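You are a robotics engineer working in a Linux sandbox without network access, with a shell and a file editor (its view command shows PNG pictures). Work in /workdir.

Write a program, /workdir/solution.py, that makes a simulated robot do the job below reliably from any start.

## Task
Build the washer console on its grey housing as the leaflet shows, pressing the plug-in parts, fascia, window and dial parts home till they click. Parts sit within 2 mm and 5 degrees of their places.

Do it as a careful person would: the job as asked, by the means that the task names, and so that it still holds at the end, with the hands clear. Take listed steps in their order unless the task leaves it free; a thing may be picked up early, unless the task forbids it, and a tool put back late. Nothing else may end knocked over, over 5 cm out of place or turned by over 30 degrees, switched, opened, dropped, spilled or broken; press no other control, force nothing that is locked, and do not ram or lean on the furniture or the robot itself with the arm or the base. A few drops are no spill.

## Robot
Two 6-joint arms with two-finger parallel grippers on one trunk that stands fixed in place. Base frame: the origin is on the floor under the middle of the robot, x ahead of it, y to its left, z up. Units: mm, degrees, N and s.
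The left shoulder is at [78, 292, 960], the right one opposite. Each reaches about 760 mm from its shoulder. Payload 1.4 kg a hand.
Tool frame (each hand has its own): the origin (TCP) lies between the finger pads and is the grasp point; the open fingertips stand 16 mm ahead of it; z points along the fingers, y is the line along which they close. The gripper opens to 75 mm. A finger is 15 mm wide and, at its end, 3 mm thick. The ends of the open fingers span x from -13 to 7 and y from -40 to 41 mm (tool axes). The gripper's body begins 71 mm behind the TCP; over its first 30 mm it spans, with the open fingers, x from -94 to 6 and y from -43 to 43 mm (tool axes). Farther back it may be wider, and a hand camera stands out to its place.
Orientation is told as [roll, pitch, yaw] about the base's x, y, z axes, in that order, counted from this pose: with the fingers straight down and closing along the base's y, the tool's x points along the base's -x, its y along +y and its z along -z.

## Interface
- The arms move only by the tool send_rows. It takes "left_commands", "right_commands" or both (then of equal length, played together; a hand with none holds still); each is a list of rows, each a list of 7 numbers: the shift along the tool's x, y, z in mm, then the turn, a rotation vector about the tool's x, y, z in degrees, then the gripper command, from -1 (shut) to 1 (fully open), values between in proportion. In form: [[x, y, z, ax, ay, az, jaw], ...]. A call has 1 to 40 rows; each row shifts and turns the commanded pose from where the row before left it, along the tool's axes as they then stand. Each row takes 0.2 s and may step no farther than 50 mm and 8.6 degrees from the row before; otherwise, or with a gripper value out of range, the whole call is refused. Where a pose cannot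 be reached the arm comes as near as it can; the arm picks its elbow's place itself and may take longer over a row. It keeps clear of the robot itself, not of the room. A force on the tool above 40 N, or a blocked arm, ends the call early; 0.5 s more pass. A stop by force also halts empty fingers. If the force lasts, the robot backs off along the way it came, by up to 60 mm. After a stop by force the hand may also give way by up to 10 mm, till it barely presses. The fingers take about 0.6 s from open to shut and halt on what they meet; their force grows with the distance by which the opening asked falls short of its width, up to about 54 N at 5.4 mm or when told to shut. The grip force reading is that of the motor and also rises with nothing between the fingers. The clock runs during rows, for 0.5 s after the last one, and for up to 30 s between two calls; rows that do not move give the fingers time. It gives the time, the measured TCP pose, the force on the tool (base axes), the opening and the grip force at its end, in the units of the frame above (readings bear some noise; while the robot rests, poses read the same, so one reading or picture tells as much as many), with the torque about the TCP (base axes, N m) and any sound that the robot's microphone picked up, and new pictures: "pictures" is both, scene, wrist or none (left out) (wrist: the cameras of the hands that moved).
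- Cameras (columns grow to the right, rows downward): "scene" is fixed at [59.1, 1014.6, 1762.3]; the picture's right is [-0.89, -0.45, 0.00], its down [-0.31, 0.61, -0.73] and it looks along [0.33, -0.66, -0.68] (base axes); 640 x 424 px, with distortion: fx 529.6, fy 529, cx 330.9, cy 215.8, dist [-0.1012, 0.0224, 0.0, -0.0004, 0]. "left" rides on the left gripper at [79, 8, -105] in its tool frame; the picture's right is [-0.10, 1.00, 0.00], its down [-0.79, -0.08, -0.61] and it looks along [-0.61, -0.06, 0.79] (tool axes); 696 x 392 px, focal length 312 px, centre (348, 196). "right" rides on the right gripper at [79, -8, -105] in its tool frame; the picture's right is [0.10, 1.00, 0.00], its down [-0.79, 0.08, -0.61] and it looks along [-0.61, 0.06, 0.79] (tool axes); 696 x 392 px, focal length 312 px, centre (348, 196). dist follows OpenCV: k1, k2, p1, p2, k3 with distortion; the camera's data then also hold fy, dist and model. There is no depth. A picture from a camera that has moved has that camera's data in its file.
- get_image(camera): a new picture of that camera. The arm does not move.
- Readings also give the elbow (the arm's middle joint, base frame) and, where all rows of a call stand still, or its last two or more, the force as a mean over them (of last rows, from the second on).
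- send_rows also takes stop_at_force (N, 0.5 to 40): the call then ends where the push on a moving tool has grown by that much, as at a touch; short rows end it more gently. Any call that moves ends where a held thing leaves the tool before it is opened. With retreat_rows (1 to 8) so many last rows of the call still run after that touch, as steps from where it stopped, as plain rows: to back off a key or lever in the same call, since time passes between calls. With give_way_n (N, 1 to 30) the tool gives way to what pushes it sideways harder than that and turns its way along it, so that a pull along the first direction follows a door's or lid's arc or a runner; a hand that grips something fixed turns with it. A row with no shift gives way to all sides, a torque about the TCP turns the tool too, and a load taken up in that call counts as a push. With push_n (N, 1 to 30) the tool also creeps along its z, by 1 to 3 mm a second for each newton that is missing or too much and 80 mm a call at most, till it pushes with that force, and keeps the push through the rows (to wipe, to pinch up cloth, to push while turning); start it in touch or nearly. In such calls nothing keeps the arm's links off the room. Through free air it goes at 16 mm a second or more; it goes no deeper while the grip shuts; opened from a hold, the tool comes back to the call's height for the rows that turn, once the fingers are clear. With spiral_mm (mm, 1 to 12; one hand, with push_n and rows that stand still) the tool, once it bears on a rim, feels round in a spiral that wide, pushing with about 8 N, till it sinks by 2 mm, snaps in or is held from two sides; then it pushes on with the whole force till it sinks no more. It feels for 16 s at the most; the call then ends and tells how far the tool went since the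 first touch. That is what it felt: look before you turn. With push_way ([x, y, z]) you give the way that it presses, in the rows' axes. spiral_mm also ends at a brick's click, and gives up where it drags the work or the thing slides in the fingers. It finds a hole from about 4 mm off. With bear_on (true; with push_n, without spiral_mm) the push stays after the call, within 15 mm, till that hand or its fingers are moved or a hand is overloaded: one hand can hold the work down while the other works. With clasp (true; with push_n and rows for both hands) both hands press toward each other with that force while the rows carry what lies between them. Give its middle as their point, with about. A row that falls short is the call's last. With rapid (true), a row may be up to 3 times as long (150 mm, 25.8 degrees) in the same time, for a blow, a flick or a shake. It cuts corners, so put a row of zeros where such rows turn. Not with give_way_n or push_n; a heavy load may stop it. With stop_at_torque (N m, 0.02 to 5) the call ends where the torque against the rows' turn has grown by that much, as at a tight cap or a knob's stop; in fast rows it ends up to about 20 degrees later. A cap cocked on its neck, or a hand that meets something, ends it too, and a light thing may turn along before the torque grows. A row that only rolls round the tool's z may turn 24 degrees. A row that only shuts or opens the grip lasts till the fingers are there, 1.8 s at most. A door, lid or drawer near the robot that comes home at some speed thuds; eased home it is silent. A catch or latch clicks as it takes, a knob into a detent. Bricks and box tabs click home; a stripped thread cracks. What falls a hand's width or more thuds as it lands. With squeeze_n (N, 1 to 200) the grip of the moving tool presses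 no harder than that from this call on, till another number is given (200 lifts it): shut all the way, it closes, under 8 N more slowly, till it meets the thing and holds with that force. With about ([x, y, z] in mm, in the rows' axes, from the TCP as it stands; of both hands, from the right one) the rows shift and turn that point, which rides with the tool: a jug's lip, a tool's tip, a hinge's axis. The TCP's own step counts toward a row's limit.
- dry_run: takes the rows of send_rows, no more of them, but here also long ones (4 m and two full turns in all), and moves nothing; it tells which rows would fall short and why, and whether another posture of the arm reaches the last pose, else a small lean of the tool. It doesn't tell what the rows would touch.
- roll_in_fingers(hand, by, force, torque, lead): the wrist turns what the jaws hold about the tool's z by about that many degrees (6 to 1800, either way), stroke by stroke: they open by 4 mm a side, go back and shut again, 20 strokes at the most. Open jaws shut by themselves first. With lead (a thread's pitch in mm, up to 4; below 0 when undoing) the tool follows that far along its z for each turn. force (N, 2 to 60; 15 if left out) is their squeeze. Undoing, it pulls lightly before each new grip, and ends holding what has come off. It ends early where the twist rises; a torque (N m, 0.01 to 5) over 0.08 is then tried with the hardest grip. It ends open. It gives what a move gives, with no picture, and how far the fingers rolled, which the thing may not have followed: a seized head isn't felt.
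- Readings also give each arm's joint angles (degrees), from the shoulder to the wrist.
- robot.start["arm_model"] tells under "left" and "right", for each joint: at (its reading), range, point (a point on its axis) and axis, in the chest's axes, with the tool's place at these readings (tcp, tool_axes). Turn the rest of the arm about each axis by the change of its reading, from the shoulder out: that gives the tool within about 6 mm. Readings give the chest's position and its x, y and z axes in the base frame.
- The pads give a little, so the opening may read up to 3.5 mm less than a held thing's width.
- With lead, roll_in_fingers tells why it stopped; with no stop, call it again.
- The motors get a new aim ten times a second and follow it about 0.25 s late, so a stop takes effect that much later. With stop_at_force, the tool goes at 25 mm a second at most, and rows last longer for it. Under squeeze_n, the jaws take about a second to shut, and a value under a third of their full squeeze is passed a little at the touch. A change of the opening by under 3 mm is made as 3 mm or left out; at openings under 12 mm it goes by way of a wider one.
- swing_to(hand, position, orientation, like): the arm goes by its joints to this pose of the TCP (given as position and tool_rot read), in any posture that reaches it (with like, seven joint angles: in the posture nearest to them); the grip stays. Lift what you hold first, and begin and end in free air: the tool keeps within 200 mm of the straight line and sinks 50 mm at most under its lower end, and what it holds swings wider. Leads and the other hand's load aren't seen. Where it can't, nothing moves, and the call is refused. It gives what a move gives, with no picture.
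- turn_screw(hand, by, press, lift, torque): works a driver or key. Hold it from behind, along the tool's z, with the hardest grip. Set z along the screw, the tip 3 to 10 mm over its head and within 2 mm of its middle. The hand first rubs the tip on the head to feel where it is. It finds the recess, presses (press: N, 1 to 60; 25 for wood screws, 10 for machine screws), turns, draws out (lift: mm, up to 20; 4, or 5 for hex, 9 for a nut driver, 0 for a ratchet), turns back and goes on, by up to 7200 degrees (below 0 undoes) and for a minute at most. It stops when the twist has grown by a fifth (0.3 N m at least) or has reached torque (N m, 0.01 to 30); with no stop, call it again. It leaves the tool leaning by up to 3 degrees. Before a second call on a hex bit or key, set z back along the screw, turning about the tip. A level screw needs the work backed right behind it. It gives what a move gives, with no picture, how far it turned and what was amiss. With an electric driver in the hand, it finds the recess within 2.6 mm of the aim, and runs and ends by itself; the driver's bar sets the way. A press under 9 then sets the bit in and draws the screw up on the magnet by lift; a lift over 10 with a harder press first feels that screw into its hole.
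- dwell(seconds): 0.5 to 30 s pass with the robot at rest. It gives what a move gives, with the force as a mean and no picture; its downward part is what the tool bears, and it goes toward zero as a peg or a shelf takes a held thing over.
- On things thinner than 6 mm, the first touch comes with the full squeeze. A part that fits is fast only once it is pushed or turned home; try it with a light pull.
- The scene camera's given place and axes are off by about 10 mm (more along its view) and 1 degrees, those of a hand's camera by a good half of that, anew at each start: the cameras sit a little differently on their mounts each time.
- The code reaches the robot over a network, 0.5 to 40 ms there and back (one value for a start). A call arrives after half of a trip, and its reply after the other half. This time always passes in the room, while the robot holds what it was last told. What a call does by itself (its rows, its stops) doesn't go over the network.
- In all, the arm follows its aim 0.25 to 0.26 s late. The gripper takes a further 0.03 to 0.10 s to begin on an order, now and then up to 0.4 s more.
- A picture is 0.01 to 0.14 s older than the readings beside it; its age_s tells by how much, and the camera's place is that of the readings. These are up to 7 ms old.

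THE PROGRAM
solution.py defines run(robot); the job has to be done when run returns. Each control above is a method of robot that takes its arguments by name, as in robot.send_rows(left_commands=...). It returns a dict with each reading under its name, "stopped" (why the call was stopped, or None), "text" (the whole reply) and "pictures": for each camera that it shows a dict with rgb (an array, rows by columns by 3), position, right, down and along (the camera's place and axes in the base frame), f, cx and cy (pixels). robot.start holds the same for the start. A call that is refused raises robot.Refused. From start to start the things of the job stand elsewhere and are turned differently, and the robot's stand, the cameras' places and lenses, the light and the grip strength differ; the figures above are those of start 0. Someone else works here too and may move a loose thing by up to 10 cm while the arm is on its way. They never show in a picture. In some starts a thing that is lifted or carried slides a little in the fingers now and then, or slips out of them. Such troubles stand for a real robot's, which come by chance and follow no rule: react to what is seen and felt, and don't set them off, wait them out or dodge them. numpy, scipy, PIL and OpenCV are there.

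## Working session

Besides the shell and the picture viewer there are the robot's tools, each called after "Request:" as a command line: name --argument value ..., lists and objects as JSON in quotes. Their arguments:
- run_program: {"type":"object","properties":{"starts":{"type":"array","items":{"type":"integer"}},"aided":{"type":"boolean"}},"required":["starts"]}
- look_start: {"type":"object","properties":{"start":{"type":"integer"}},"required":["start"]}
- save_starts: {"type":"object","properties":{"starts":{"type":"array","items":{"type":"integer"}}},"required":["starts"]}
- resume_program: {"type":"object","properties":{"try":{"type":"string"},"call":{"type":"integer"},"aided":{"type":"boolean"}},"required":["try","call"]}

Start 0 reads:
clock: 0.0
left_position: [281.3, 178.1, 1018.5]
left_tool_rot: [-0.2, 0.2, -0.1]
left_contact_force: [0.4, 0.1, -0.1]
left_wrist_torque: [0.02, -0.02, 0.0]
left_grip_width: 74.9
left_grip_force: 0.1
left_joint angles: [24.5, 4.9, 0.0, 90.8, 84.4, 89.7, 24.4]
left_elbow: [99.0, 281.9, 1223.1]
right_position: [354.5, -482.8, 952.4]
right_tool_rot: [-0.8, 0.0, -0.1]
right_contact_force: [-1.6, -0.5, 0.4]
right_wrist_torque: [-0.02, -0.01, 0.0]
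right_grip_width: 74.9
right_grip_force: 0.1
right_joint angles: [-28.0, 24.9, 0.0, 80.4, 74.3, 90.7, -28.0]
right_elbow: [176.2, -361.8, 1199.0]
chest position: [-0.1, 0.1, 960.0]
chest axes: [[1.0, -0.0004, 0.0], [0.0004, 1.0, 0.0], [0.0, 0.0, 1.0]]
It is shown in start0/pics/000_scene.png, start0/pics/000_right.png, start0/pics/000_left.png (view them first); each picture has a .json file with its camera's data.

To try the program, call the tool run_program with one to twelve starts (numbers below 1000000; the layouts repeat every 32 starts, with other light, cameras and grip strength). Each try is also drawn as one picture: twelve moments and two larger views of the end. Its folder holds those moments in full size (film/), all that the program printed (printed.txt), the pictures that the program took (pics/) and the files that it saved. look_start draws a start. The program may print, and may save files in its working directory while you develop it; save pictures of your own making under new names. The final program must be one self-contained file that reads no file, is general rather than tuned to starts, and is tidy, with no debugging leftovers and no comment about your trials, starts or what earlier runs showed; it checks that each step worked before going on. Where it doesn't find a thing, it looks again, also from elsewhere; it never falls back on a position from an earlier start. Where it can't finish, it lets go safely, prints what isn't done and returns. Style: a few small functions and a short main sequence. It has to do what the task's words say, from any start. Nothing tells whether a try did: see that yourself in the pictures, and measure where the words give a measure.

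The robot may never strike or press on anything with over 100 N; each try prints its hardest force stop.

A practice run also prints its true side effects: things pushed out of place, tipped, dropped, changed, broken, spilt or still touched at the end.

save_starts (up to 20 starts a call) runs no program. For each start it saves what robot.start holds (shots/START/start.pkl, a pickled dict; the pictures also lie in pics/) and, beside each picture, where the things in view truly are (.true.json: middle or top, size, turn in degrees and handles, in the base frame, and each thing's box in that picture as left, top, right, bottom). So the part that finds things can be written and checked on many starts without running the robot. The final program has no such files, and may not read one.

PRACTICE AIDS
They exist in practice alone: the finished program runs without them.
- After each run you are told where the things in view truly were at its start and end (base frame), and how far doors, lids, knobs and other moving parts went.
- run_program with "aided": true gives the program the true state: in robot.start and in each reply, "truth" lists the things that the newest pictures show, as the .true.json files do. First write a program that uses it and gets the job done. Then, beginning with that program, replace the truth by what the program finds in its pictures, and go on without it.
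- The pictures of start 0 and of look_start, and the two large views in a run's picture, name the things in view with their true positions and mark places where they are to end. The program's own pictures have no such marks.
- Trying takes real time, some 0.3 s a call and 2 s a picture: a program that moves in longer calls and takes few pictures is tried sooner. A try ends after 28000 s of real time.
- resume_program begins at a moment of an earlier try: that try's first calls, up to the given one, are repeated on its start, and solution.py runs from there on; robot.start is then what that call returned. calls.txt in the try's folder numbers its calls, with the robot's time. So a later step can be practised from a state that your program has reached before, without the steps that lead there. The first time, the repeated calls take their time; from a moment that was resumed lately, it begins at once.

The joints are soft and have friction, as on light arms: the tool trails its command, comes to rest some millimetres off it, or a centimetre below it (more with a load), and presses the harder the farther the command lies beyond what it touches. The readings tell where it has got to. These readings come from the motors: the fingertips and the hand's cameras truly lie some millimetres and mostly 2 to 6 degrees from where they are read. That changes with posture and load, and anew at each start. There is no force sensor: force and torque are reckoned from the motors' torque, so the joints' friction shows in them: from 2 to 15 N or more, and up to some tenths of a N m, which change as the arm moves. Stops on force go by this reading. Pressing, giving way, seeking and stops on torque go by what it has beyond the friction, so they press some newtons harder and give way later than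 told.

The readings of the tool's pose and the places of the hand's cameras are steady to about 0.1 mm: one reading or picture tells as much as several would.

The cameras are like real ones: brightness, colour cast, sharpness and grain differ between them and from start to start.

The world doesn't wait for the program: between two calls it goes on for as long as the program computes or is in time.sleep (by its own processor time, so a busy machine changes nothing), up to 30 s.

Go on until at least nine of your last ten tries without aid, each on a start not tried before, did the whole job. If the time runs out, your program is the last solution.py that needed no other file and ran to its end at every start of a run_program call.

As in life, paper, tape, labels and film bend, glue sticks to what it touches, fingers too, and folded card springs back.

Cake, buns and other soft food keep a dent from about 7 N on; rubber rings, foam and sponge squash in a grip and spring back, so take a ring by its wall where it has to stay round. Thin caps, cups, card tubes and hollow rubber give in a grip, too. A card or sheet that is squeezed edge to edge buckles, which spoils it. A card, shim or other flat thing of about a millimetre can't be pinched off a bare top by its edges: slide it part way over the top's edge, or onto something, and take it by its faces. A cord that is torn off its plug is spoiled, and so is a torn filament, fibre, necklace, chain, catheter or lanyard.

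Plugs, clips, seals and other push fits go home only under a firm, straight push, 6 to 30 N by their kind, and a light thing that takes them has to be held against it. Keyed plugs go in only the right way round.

```bash
cd /workdir; ls -laR . | head -50; cat start0/pics/*.json; nproc; free -g; python3 -c "import sys; print(sys.version)"; pip list 2>/dev/null
```

```text
.:
total 16
drwxr-xr-x  4 agent agent 4096 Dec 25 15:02 .
drwxr-xr-x 22 root  root  4096 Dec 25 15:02 ..
drwxr-xr-x  2 agent agent 4096 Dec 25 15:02 pics
drwxr-xr-x  3 agent agent 4096 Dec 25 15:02 start0

./pics:
total 8
drwxr-xr-x 2 agent agent 4096 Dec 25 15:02 .
drwxr-xr-x 4 agent agent 4096 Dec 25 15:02 ..

./start0:
total 12
drwxr-xr-x 3 agent agent 4096 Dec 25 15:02 .
drwxr-xr-x 4 agent agent 4096 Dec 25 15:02 ..
drwxr-xr-x 2 agent agent 4096 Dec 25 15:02 pics

./start0/pics:
total 1156
drwxr-xr-x 2 agent agent   4096 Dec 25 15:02 .
drwxr-xr-x 3 agent agent   4096 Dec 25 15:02 ..
-rw-r--r-- 1 agent agent    195 Jan  1  1970 000_left.json
-rw-r--r-- 1 agent agent 399283 Jan  1  1970 000_left.png
-rw-r--r-- 1 agent agent    197 Jan  1  1970 000_right.json
-rw-r--r-- 1 agent agent 358266 Jan  1  1970 000_right.png
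-rw-r--r-- 1 agent agent    272 Jan  1  1970 000_scene.json
-rw-r--r-- 1 agent agent 400403 Jan  1  1970 000_scene.png
{"position": [202.0, 186.9, 1124.3], "right": [0.0996, 0.995, -0.0046], "down": [0.7877, -0.076, 0.6114], "along": [0.608, -0.0645, -0.7913], "f": 312.3, "cx": 348.0, "cy": 196.0, "age_s": 0.093}{"position": [276.9, -489.2, 1057.5], "right": [-0.0965, 0.9952, -0.0142], "down": [0.7861, 0.0851, 0.6122], "along": [0.6105, 0.048, -0.7906], "f": 312.3, "cx": 348.0, "cy": 196.0, "age_s": 0.088}{"position": [59.1, 1014.6, 1762.3], "right": [-0.893, -0.4501, 0.0], "down": [-0.3056, 0.6062, -0.7342], "along": [0.3305, -0.6556, -0.6789], "f": 529.6, "cx": 330.9, "cy": 215.8, "fy": 529.0, "dist": [-0.1012, 0.0224, 0.0, -0.0004, 0], "model": "radial", "age_s": 0.081}2
               total        used        free      shared  buff/cache   available
Mem:               3           0           3           0           0           3
Swap:              0           0           0
3.13.15 (main, Aug  5 2026, 12:25:43) [GCC 15.3.0]
```

View /workdir/start0/pics/000_scene.png

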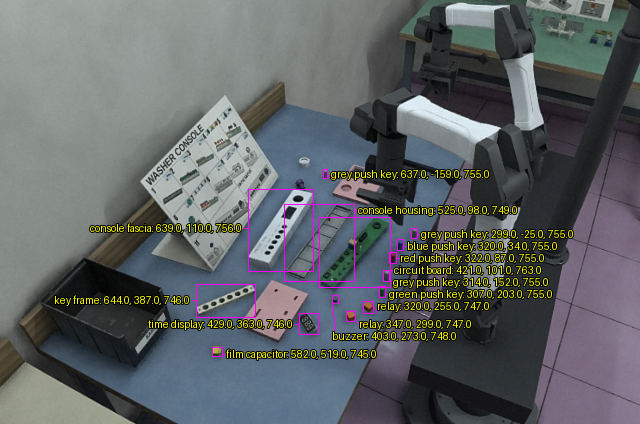

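View /workdir/start0/pics/000_right.png

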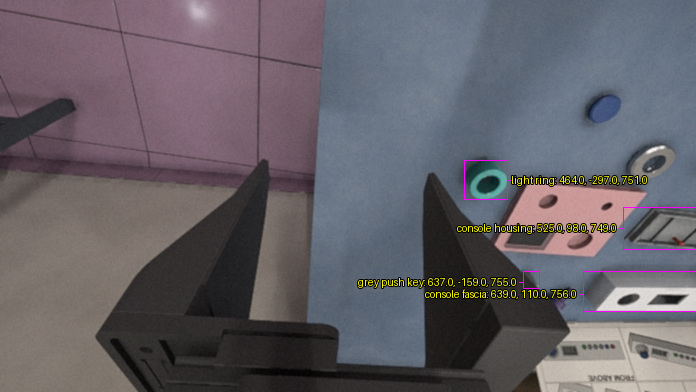

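View /workdir/start0/pics/000_left.png

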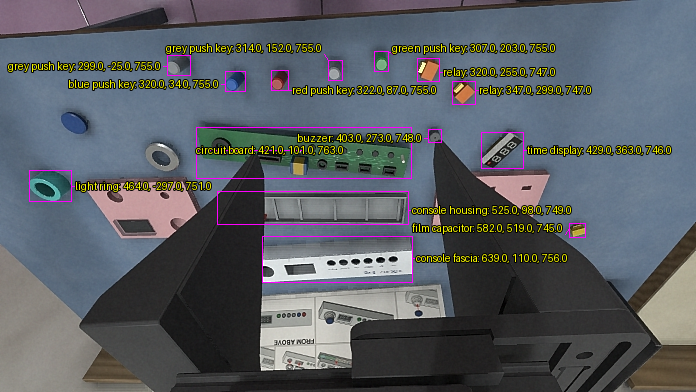

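Request:
save_starts --starts '[0,1,2,3,4,5,6,7,8,9,10,11,12,13,14,15]'

```text
shots/0: start.pkl, pics/000_scene.true.json, pics/000_right.true.json, pics/000_left.true.json
shots/1: start.pkl, pics/000_scene.true.json, pics/000_right.true.json, pics/000_left.true.json
shots/2: start.pkl, pics/000_scene.true.json, pics/000_right.true.json, pics/000_left.true.json
shots/3: start.pkl, pics/000_scene.true.json, pics/000_right.true.json, pics/000_left.true.json
shots/4: start.pkl, pics/000_scene.true.json, pics/000_right.true.json, pics/000_left.true.json
shots/5: start.pkl, pics/000_scene.true.json, pics/000_right.true.json, pics/000_left.true.json
shots/6: start.pkl, pics/000_scene.true.json, pics/000_right.true.json, pics/000_left.true.json
shots/7: start.pkl, pics/000_scene.true.json, pics/000_right.true.json, pics/000_left.true.json
shots/8: start.pkl, pics/000_scene.true.json, pics/000_right.true.json, pics/000_left.true.json
shots/9: start.pkl, pics/000_scene.true.json, pics/000_right.true.json, pics/000_left.true.json
shots/10: start.pkl, pics/000_scene.true.json, pics/000_right.true.json, pics/000_left.true.json
shots/11: start.pkl, pics/000_scene.true.json, pics/000_right.true.json, pics/000_left.true.json
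shots/12: start.pkl, pics/000_scene.true.json, pics/000_right.true.json, pics/000_left.true.json
shots/13: start.pkl, pics/000_scene.true.json, pics/000_right.true.json, pics/000_left.true.json
shots/14: start.pkl, pics/000_scene.true.json, pics/000_right.true.json, pics/000_left.true.json
shots/15: start.pkl, pics/000_scene.true.json, pics/000_right.true.json, pics/000_left.true.json
```

Request:
look_start --start 1

```text
clock: 0.0
left_position: [291.8, 415.6, 952.3]
left_tool_rot: [0.4, -0.1, 0.0]
left_contact_force: [0.0, 0.6, -0.2]
left_wrist_torque: [-0.02, 0.0, -0.05]
left_grip_width: 75.0
left_grip_force: 0.1
left_joint angles: [-22.6, 6.0, 0.0, 104.6, 69.2, 90.4, -22.5]
left_elbow: [104.0, 317.9, 1222.9]
right_position: [363.9, -236.5, 953.0]
right_tool_rot: [0.2, 0.3, -0.2]
right_contact_force: [0.3, 0.7, 0.9]
right_wrist_torque: [0.03, -0.01, -0.01]
right_grip_width: 75.0
right_grip_force: 0.0
right_joint angles: [10.2, 18.3, 0.0, 89.4, 72.5, 89.7, 10.4]
right_elbow: [161.0, -281.9, 1211.1]
chest position: [0.0, 0.1, 959.9]
chest axes: [[1.0, -0.0004, 0.0], [0.0004, 1.0, 0.0], [0.0, 0.0, 1.0]]
pictures: runs/002_start1/pics/000_scene.png, runs/002_start1/pics/000_right.png, runs/002_start1/pics/000_left.png
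```

```bash
cd /workdir; ls -R shots/0 runs; for c in scene left right; do echo $c; cat shots/0/pics/000_$c.true.json; echo; done; python3 -c "
import pickle
d=pickle.load(open('shots/0/start.pkl','rb'))
for k,v in d.items():
    if k!='pictures': print(k, v)
    else:
        for c,p in v.items(): print(c,{a:(b if a!='rgb' else b.shape) for a,b in p.items()})
"; python3 -c "
import numpy, scipy, cv2, PIL; print(numpy.__version__, scipy.__version__, cv2.__version__, PIL.__version__)
import importlib
for m in ['matplotlib','torch','sklearn','numba','mujoco','skimage']:
    try: importlib.import_module(m); print(m,'ok')
    except Exception as e: print(m,'no')
"; which gcc g++ cc
```

```text
runs:
002_start1

runs/002_start1:
pics

runs/002_start1/pics:
000_left.json
000_left.png
000_right.json
000_right.png
000_scene.json
000_scene.png

shots/0:
pics
start.pkl

shots/0/pics:
000_left.json
000_left.png
000_left.true.json
000_right.json
000_right.png
000_right.true.json
000_scene.json
000_scene.png
000_scene.true.json
scene
{"time_s": 0.0, "things": [{"name": "console housing", "centre": [525.0, 98.0, 749.0], "size": [294.0, 60.0, 18.0], "yaw": -92.0, "tilt": 0, "foot_top_z": [740.0, 758.0], "box": [284, 204, 354, 281]}, {"name": "circuit board", "centre": [421.0, 101.0, 763.0], "size": [281.0, 47.0, 22.0], "yaw": -99.0, "tilt": 0, "foot_top_z": [752.0, 774.0], "box": [319, 217, 390, 287]}, {"name": "key frame", "centre": [644.0, 387.0, 746.0], "size": [147.0, 22.0, 12.0], "yaw": 55.0, "tilt": 0, "foot_top_z": [740.0, 752.0], "box": [196, 284, 255, 317]}, {"name": "red push key", "centre": [322.0, 87.0, 755.0], "size": [14.0, 14.0, 30.0], "yaw": 20.0, "tilt": 0, "foot_top_z": [740.0, 770.0], "box": [389, 252, 396, 263]}, {"name": "blue push key", "centre": [320.0, 34.0, 755.0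], "size": [14.0, 14.0, 30.0], "yaw": -145.0, "tilt": 0, "foot_top_z": [740.0, 770.0], "box": [397, 239, 403, 250]}, {"name": "grey push key", "centre": [299.0, -25.0, 755.0], "size": [14.0, 14.0, 30.0], "yaw": 16.0, "tilt": 0, "foot_top_z": [740.0, 770.0], "box": [411, 228, 417, 238]}, {"name": "grey push key", "centre": [637.0, -159.0, 755.0], "size": [14.0, 14.0, 30.0], "yaw": 135.0, "tilt": 0, "foot_top_z": [740.0, 770.0], "box": [323, 169, 327, 178]}, {"name": "grey push key", "centre": [314.0, 152.0, 755.0], "size": [14.0, 14.0, 30.0], "yaw": -109.0, "tilt": 0, "foot_top_z": [740.0, 770.0], "box": [383, 270, 389, 281]}, {"name": "green push key", "centre": [307.0, 203.0, 755.0], "size": [14.0, 14.0, 30.0], "yaw": 119.0, "tilt": 0, "foot_top_z": [740.0, 770.0], "box": [379, 286, 385, 297]}, {"name": "light ring", "centre": [464.0, -297.0, 751.0], "size": [42.0, 40.0, 22.0], "yaw": -50.0, "tilt": 0, "foot_top_z": [740.0, 762.0]}, {"name": "console fascia", "centre": [639.0, 110.0, 756.0], "size": [294.0, 60.0, 33.0], "yaw": -86.0, "tilt": 0, "foot_top_z": [740.0, 773.0], "box": [248, 189, 313, 271]}, {"name": "relay", "centre": [320.0, 255.0, 747.0], "size": [19.0, 15.0, 20.0], "yaw": 159.0, "tilt": 90, "foot_top_z": [740.0, 755.0], "box": [363, 301, 373, 313]}, {"name": "relay", "centre": [347.0, 299.0, 747.0], "size": [19.0, 15.0, 20.0], "yaw": 139.0, "tilt": 90, "foot_top_z": [740.0, 755.0], "box": [346, 311, 355, 321]}, {"name": "film capacitor", "centre": [582.0, 519.0, 745.0], "size": [18.0, 11.0, 20.0], "yaw": 115.0, "tilt": 90, "foot_top_z": [740.0, 751.0], "box": [212, 347, 222, 356]}, {"name": "buzzer", "centre": [403.0, 273.0, 748.0], "size": [14.0, 14.0, 16.0], "yaw": 99.0, "tilt": 0, "foot_top_z": [740.0, 756.0], "box": [332, 295, 338, 303]}, {"name": "time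 display", "centre": [429.0, 363.0, 746.0], "size": [50.0, 24.0, 16.0], "yaw": 144.0, "tilt": 22, "foot_top_z": [734.0, 757.0], "box": [299, 313, 318, 334]}]}
left
{"time_s": 0.0, "things": [{"name": "console housing", "centre": [525.0, 98.0, 749.0], "size": [294.0, 60.0, 18.0], "yaw": -92.0, "tilt": 0, "foot_top_z": [740.0, 758.0], "box": [217, 191, 408, 224]}, {"name": "circuit board", "centre": [421.0, 101.0, 763.0], "size": [281.0, 47.0, 22.0], "yaw": -99.0, "tilt": 0, "foot_top_z": [752.0, 774.0], "box": [196, 127, 411, 178]}, {"name": "key frame", "centre": [644.0, 387.0, 746.0], "size": [147.0, 22.0, 12.0], "yaw": 55.0, "tilt": 0, "foot_top_z": [740.0, 752.0]}, {"name": "red push key", "centre": [322.0, 87.0, 755.0], "size": [14.0, 14.0, 30.0], "yaw": 20.0, "tilt": 0, "foot_top_z": [740.0, 770.0], "box": [271, 70, 288, 90]}, {"name": "blue push key", "centre": [320.0, 34.0, 755.0], "size": [14.0, 14.0, 30.0], "yaw": -145.0, "tilt": 0, "foot_top_z": [740.0, 770.0], "box": [225, 71, 245, 91]}, {"name": "grey push key", "centre": [299.0, -25.0, 755.0], "size": [14.0, 14.0, 30.0], "yaw": 16.0, "tilt": 0, "foot_top_z": [740.0, 770.0], "box": [167, 55, 190, 75]}, {"name": "grey push key", "centre": [637.0, -159.0, 755.0], "size": [14.0, 14.0, 30.0], "yaw": 135.0, "tilt": 0, "foot_top_z": [740.0, 770.0]}, {"name": "grey push key", "centre": [314.0, 152.0, 755.0], "size": [14.0, 14.0, 30.0], "yaw": -109.0, "tilt": 0, "foot_top_z": [740.0, 770.0], "box": [328, 60, 342, 80]}, {"name": "green push key", "centre": [307.0, 203.0, 755.0], "size": [14.0, 14.0, 30.0], "yaw": 119.0, "tilt": 0, "foot_top_z": [740.0, 770.0], "box": [374, 51, 388, 71]}, {"name": "light ring", "centre": [464.0, -297.0, 751.0], "size": [42.0, 40.0, 22.0], "yaw": -50.0, "tilt": 0, "foot_top_z": [740.0,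 762.0], "box": [29, 170, 71, 201]}, {"name": "console fascia", "centre": [639.0, 110.0, 756.0], "size": [294.0, 60.0, 33.0], "yaw": -86.0, "tilt": 0, "foot_top_z": [740.0, 773.0], "box": [262, 236, 412, 282]}, {"name": "relay", "centre": [320.0, 255.0, 747.0], "size": [19.0, 15.0, 20.0], "yaw": 159.0, "tilt": 90, "foot_top_z": [740.0, 755.0], "box": [417, 58, 439, 81]}, {"name": "relay", "centre": [347.0, 299.0, 747.0], "size": [19.0, 15.0, 20.0], "yaw": 139.0, "tilt": 90, "foot_top_z": [740.0, 755.0], "box": [452, 81, 475, 104]}, {"name": "film capacitor", "centre": [582.0, 519.0, 745.0], "size": [18.0, 11.0, 20.0], "yaw": 115.0, "tilt": 90, "foot_top_z": [740.0, 751.0], "box": [569, 223, 585, 237]}, {"name": "buzzer", "centre": [403.0, 273.0, 748.0], "size": [14.0, 14.0, 16.0], "yaw": 99.0, "tilt": 0, "foot_top_z": [740.0, 756.0], "box": [428, 129, 441, 142]}, {"name": "time display", "centre": [429.0, 363.0, 746.0], "size": [50.0, 24.0, 16.0], "yaw": 144.0, "tilt": 22, "foot_top_z": [734.0, 757.0], "box": [481, 132, 523, 168]}]}
right
{"time_s": 0.0, "things": [{"name": "console housing", "centre": [525.0, 98.0, 749.0], "size": [294.0, 60.0, 18.0], "yaw": -92.0, "tilt": 0, "foot_top_z": [740.0, 758.0], "box": [623, 207, 696, 249]}, {"name": "circuit board", "centre": [421.0, 101.0, 763.0], "size": [281.0, 47.0, 22.0], "yaw": -99.0, "tilt": 0, "foot_top_z": [752.0, 774.0]}, {"name": "key frame", "centre": [644.0, 387.0, 746.0], "size": [147.0, 22.0, 12.0], "yaw": 55.0, "tilt": 0, "foot_top_z": [740.0, 752.0]}, {"name": "red push key", "centre": [322.0, 87.0, 755.0], "size": [14.0, 14.0, 30.0], "yaw": 20.0, "tilt": 0, "foot_top_z": [740.0, 770.0]}, {"name": "blue push key", "centre": [320.0, 34.0, 755.0], "size": [14.0, 14.0, 30.0], "yaw": -145.0, "tilt": 0, "foot_top_z":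 [740.0, 770.0]}, {"name": "grey push key", "centre": [299.0, -25.0, 755.0], "size": [14.0, 14.0, 30.0], "yaw": 16.0, "tilt": 0, "foot_top_z": [740.0, 770.0]}, {"name": "grey push key", "centre": [637.0, -159.0, 755.0], "size": [14.0, 14.0, 30.0], "yaw": 135.0, "tilt": 0, "foot_top_z": [740.0, 770.0], "box": [523, 271, 539, 288]}, {"name": "grey push key", "centre": [314.0, 152.0, 755.0], "size": [14.0, 14.0, 30.0], "yaw": -109.0, "tilt": 0, "foot_top_z": [740.0, 770.0]}, {"name": "green push key", "centre": [307.0, 203.0, 755.0], "size": [14.0, 14.0, 30.0], "yaw": 119.0, "tilt": 0, "foot_top_z": [740.0, 770.0]}, {"name": "light ring", "centre": [464.0, -297.0, 751.0], "size": [42.0, 40.0, 22.0], "yaw": -50.0, "tilt": 0, "foot_top_z": [740.0, 762.0], "box": [464, 160, 507, 199]}, {"name": "console fascia", "centre": [639.0, 110.0, 756.0], "size": [294.0, 60.0, 33.0], "yaw": -86.0, "tilt": 0, "foot_top_z": [740.0, 773.0], "box": [583, 271, 696, 311]}, {"name": "relay", "centre": [320.0, 255.0, 747.0], "size": [19.0, 15.0, 20.0], "yaw": 159.0, "tilt": 90, "foot_top_z": [740.0, 755.0]}, {"name": "relay", "centre": [347.0, 299.0, 747.0], "size": [19.0, 15.0, 20.0], "yaw": 139.0, "tilt": 90, "foot_top_z": [740.0, 755.0]}, {"name": "film capacitor", "centre": [582.0, 519.0, 745.0], "size": [18.0, 11.0, 20.0], "yaw": 115.0, "tilt": 90, "foot_top_z": [740.0, 751.0]}, {"name": "buzzer", "centre": [403.0, 273.0, 748.0], "size": [14.0, 14.0, 16.0], "yaw": 99.0, "tilt": 0, "foot_top_z": [740.0, 756.0]}, {"name": "time display", "centre": [429.0, 363.0, 746.0], "size": [50.0, 24.0, 16.0], "yaw": 144.0, "tilt": 22, "foot_top_z": [734.0, 757.0]}]}
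stopped None
text clock: 0.0
left_position: [281.3, 178.1, 1018.5]
left_tool_rot: [-0.2, 0.2, -0.1]
left_contact_force: [0.4, 0.1, -0.1]
left_wrist_torque: [0.02, -0.02, 0.0]
left_grip_width: 74.9
left_grip_force: 0.1
left_joint angles: [24.5, 4.9, 0.0, 90.8, 84.4, 89.7, 24.4]
left_elbow: [99.0, 281.9, 1223.1]
right_position: [354.5, -482.8, 952.4]
right_tool_rot: [-0.8, 0.0, -0.1]
right_contact_force: [-1.6, -0.5, 0.4]
right_wrist_torque: [-0.02, -0.01, 0.0]
right_grip_width: 74.9
right_grip_force: 0.1
right_joint angles: [-28.0, 24.9, 0.0, 80.4, 74.3, 90.7, -28.0]
right_elbow: [176.2, -361.8, 1199.0]
chest position: [-0.1, 0.1, 960.0]
chest axes: [[1.0, -0.0004, 0.0], [0.0004, 1.0, 0.0], [0.0, 0.0, 1.0]]
clock 0.0
left_position [281.3, 178.1, 1018.5]
left_tool_rot [-0.2, 0.2, -0.1]
left_contact_force [0.4, 0.1, -0.1]
left_wrist_torque [0.02, -0.02, 0.0]
left_grip_width 74.9
left_grip_force 0.1
left_joint angles [24.5, 4.9, 0.0, 90.8, 84.4, 89.7, 24.4]
left_elbow [99.0, 281.9, 1223.1]
right_position [354.5, -482.8, 952.4]
right_tool_rot [-0.8, 0.0, -0.1]
right_contact_force [-1.6, -0.5, 0.4]
right_wrist_torque [-0.02, -0.01, 0.0]
right_grip_width 74.9
right_grip_force 0.1
right_joint angles [-28.0, 24.9, 0.0, 80.4, 74.3, 90.7, -28.0]
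right_elbow [176.2, -361.8, 1199.0]
chest position [-0.1, 0.1, 960.0]
chest axes [[1.0, -0.0004, 0.0], [0.0004, 1.0, 0.0], [0.0, 0.0, 1.0]]
scene {'position': array([  59.1, 1014.6, 1762.3]), 'right': array([-0.893 , -0.4501,  0.    ]), 'down': array([-0.3056,  0.6062, -0.7342]), 'along': array([ 0.3305, -0.6556, -0.6789]), 'f': 529.6, 'cx': 330.9, 'cy': 215.8, 'fy': 529.0, 'dist': array([-0.1012,  0.0224,  0.    , -0.0004,  0.    ]), 'model': 'radial', 'age_s': 0.081, 'rgb': (424, 640, 3)}
right {'position': array([ 276.9, -489.2, 1057.5]), 'right': array([-0.0965,  0.9952, -0.0142]), 'down': array([0.7861, 0.0851, 0.6122]), 'along': array([ 0.6105,  0.048 , -0.7906]), 'f': 312.3, 'cx': 348.0, 'cy': 196.0, 'age_s': 0.088, 'rgb': (392, 696, 3)}
left {'position': array([ 202. ,  186.9, 1124.3]), 'right': array([ 0.0996,  0.995 , -0.0046]), 'down': array([ 0.7877, -0.076 ,  0.6114]), 'along': array([ 0.608 , -0.0645, -0.7913]), 'f': 312.3, 'cx': 348.0, 'cy': 196.0, 'age_s': 0.093, 'rgb': (392, 696, 3)}
arm_model {'left': {'at': [24.5, 4.87, 0.0, 90.77, 84.41, 89.71, 24.38], 'range': [[-148.0, 173.0], [-88.0, 118.0], [0.0, 0.0], [2.0, 175.0], [-88.0, 88.0], [2.0, 178.0], [-118.0, 118.0]], 'point': [[60.0, 300.0, -40.9], [78.2, 291.7, 0.0], [78.2, 291.7, 0.0], [98.6, 282.4, 263.0], [325.8, 178.8, 298.7], [361.7, 162.5, 224.6], [325.7, 178.7, 189.4]], 'axis': [[0.0, 0.0, -1.0], [0.4147, 0.9099, 0.0], [0.0, 0.0, 0.0], [0.4147, 0.9099, 0.0], [0.4147, 0.9099, 0.0], [0.9099, -0.4147, -0.0008], [0.0029, 0.0043, 1.0]], 'slides': [False, False, False, False, False, False, False], 'tcp': [281.3, 178.2, 58.5], 'tool_axes': [[-1.0, 0.0022, 0.0029], [0.0021, 1.0, -0.0043], [-0.0029, -0.0043, -1.0]]}, 'right': {'at': [-28.03, 24.91, 0.0, 80.39, 74.31, 90.7, -27.97], 'range': [[-148.0, 173.0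], [-88.0, 118.0], [0.0, 0.0], [2.0, 175.0], [-88.0, 88.0], [2.0, 178.0], [-118.0, 118.0]], 'point': [[60.0, -300.0, -40.9], [77.7, -309.4, 0.0], [77.7, -309.4, 0.0], [175.8, -361.6, 239.4], [398.4, -480.1, 232.6], [433.7, -498.9, 158.9], [398.8, -480.9, 123.3]], 'axis': [[0.0, 0.0, 1.0], [0.4699, 0.8827, 0.0], [0.0, 0.0, 0.0], [0.4699, 0.8827, 0.0], [0.4699, 0.8827, 0.0], [-0.8827, 0.4699, -0.0066], [0.0001, -0.0139, -0.9999]], 'slides': [False, False, False, False, False, False, False], 'tcp': [354.8, -482.7, -7.7], 'tool_axes': [[-1.0, 0.001, -0.0001], [0.001, 0.9999, -0.0139], [0.0001, -0.0139, -0.9999]]}}
2.3.5 1.16.1 4.12.0 12.3.0
matplotlib no
torch no
sklearn no
numba no
mujoco ok
skimage nowhich: no gcc in (/usr/local/sbin:/usr/local/bin:/usr/sbin:/usr/bin:/sbin:/bin)
which: no g++ in (/usr/local/sbin:/usr/local/bin:/usr/sbin:/usr/bin:/sbin:/bin)
which: no cc in (/usr/local/sbin:/usr/local/bin:/usr/sbin:/usr/bin:/sbin:/bin)
```

View /workdir/runs/002_start1/pics/000_scene.png

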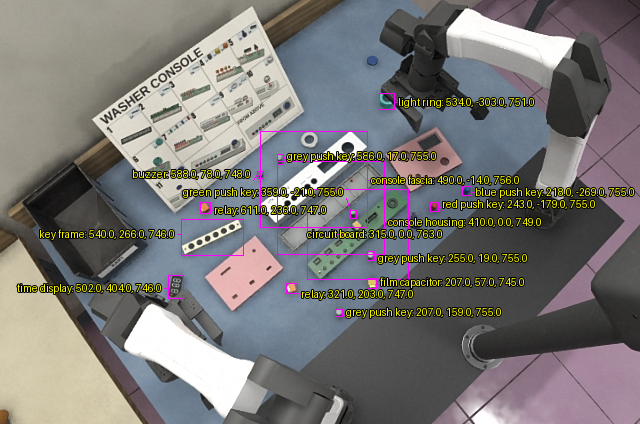

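```bash
cd /workdir; mkdir -p v; cat > mont.py <<'E'
import sys,cv2,numpy as np
def mont(files,out,cols=2,scale=1.0,labels=None):
    ims=[cv2.imread(f) if isinstance(f,str) else f for f in files]
    ims=[cv2.resize(i,None,fx=scale,fy=scale,interpolation=cv2.INTER_CUBIC if scale>1 else cv2.INTER_AREA) for i in ims]
    h=max(i.shape[0] for i in ims); w=max(i.shape[1] for i in ims)
    rows=(len(ims)+cols-1)//cols
    M=np.zeros((rows*h,cols*w,3),np.uint8)
    for k,i in enumerate(ims):
        i=i.copy()
        lab=labels[k] if labels else (files[k][-28:] if isinstance(files[k],str) else str(k))
        cv2.putText(i,lab,(3,12),cv2.FONT_HERSHEY_SIMPLEX,0.4,(0,255,255),1)
        M[k//cols*h:k//cols*h+i.shape[0],k%cols*w:k%cols*w+i.shape[1]]=i
    cv2.imwrite(out,M)
if __name__=='__main__':
    mont(sys.argv[4:],sys.argv[1],int(sys.argv[2]),float(sys.argv[3]))
E
python3 mont.py v/a.png 3 1 shots/{0,1,2,3,4,5,6,7,8}/pics/000_scene.png;python3 mont.py v/b.png 3 1 shots/{1,2,3,4,5,6}/pics/000_{left,right}.png
```

```text
(no output)
```

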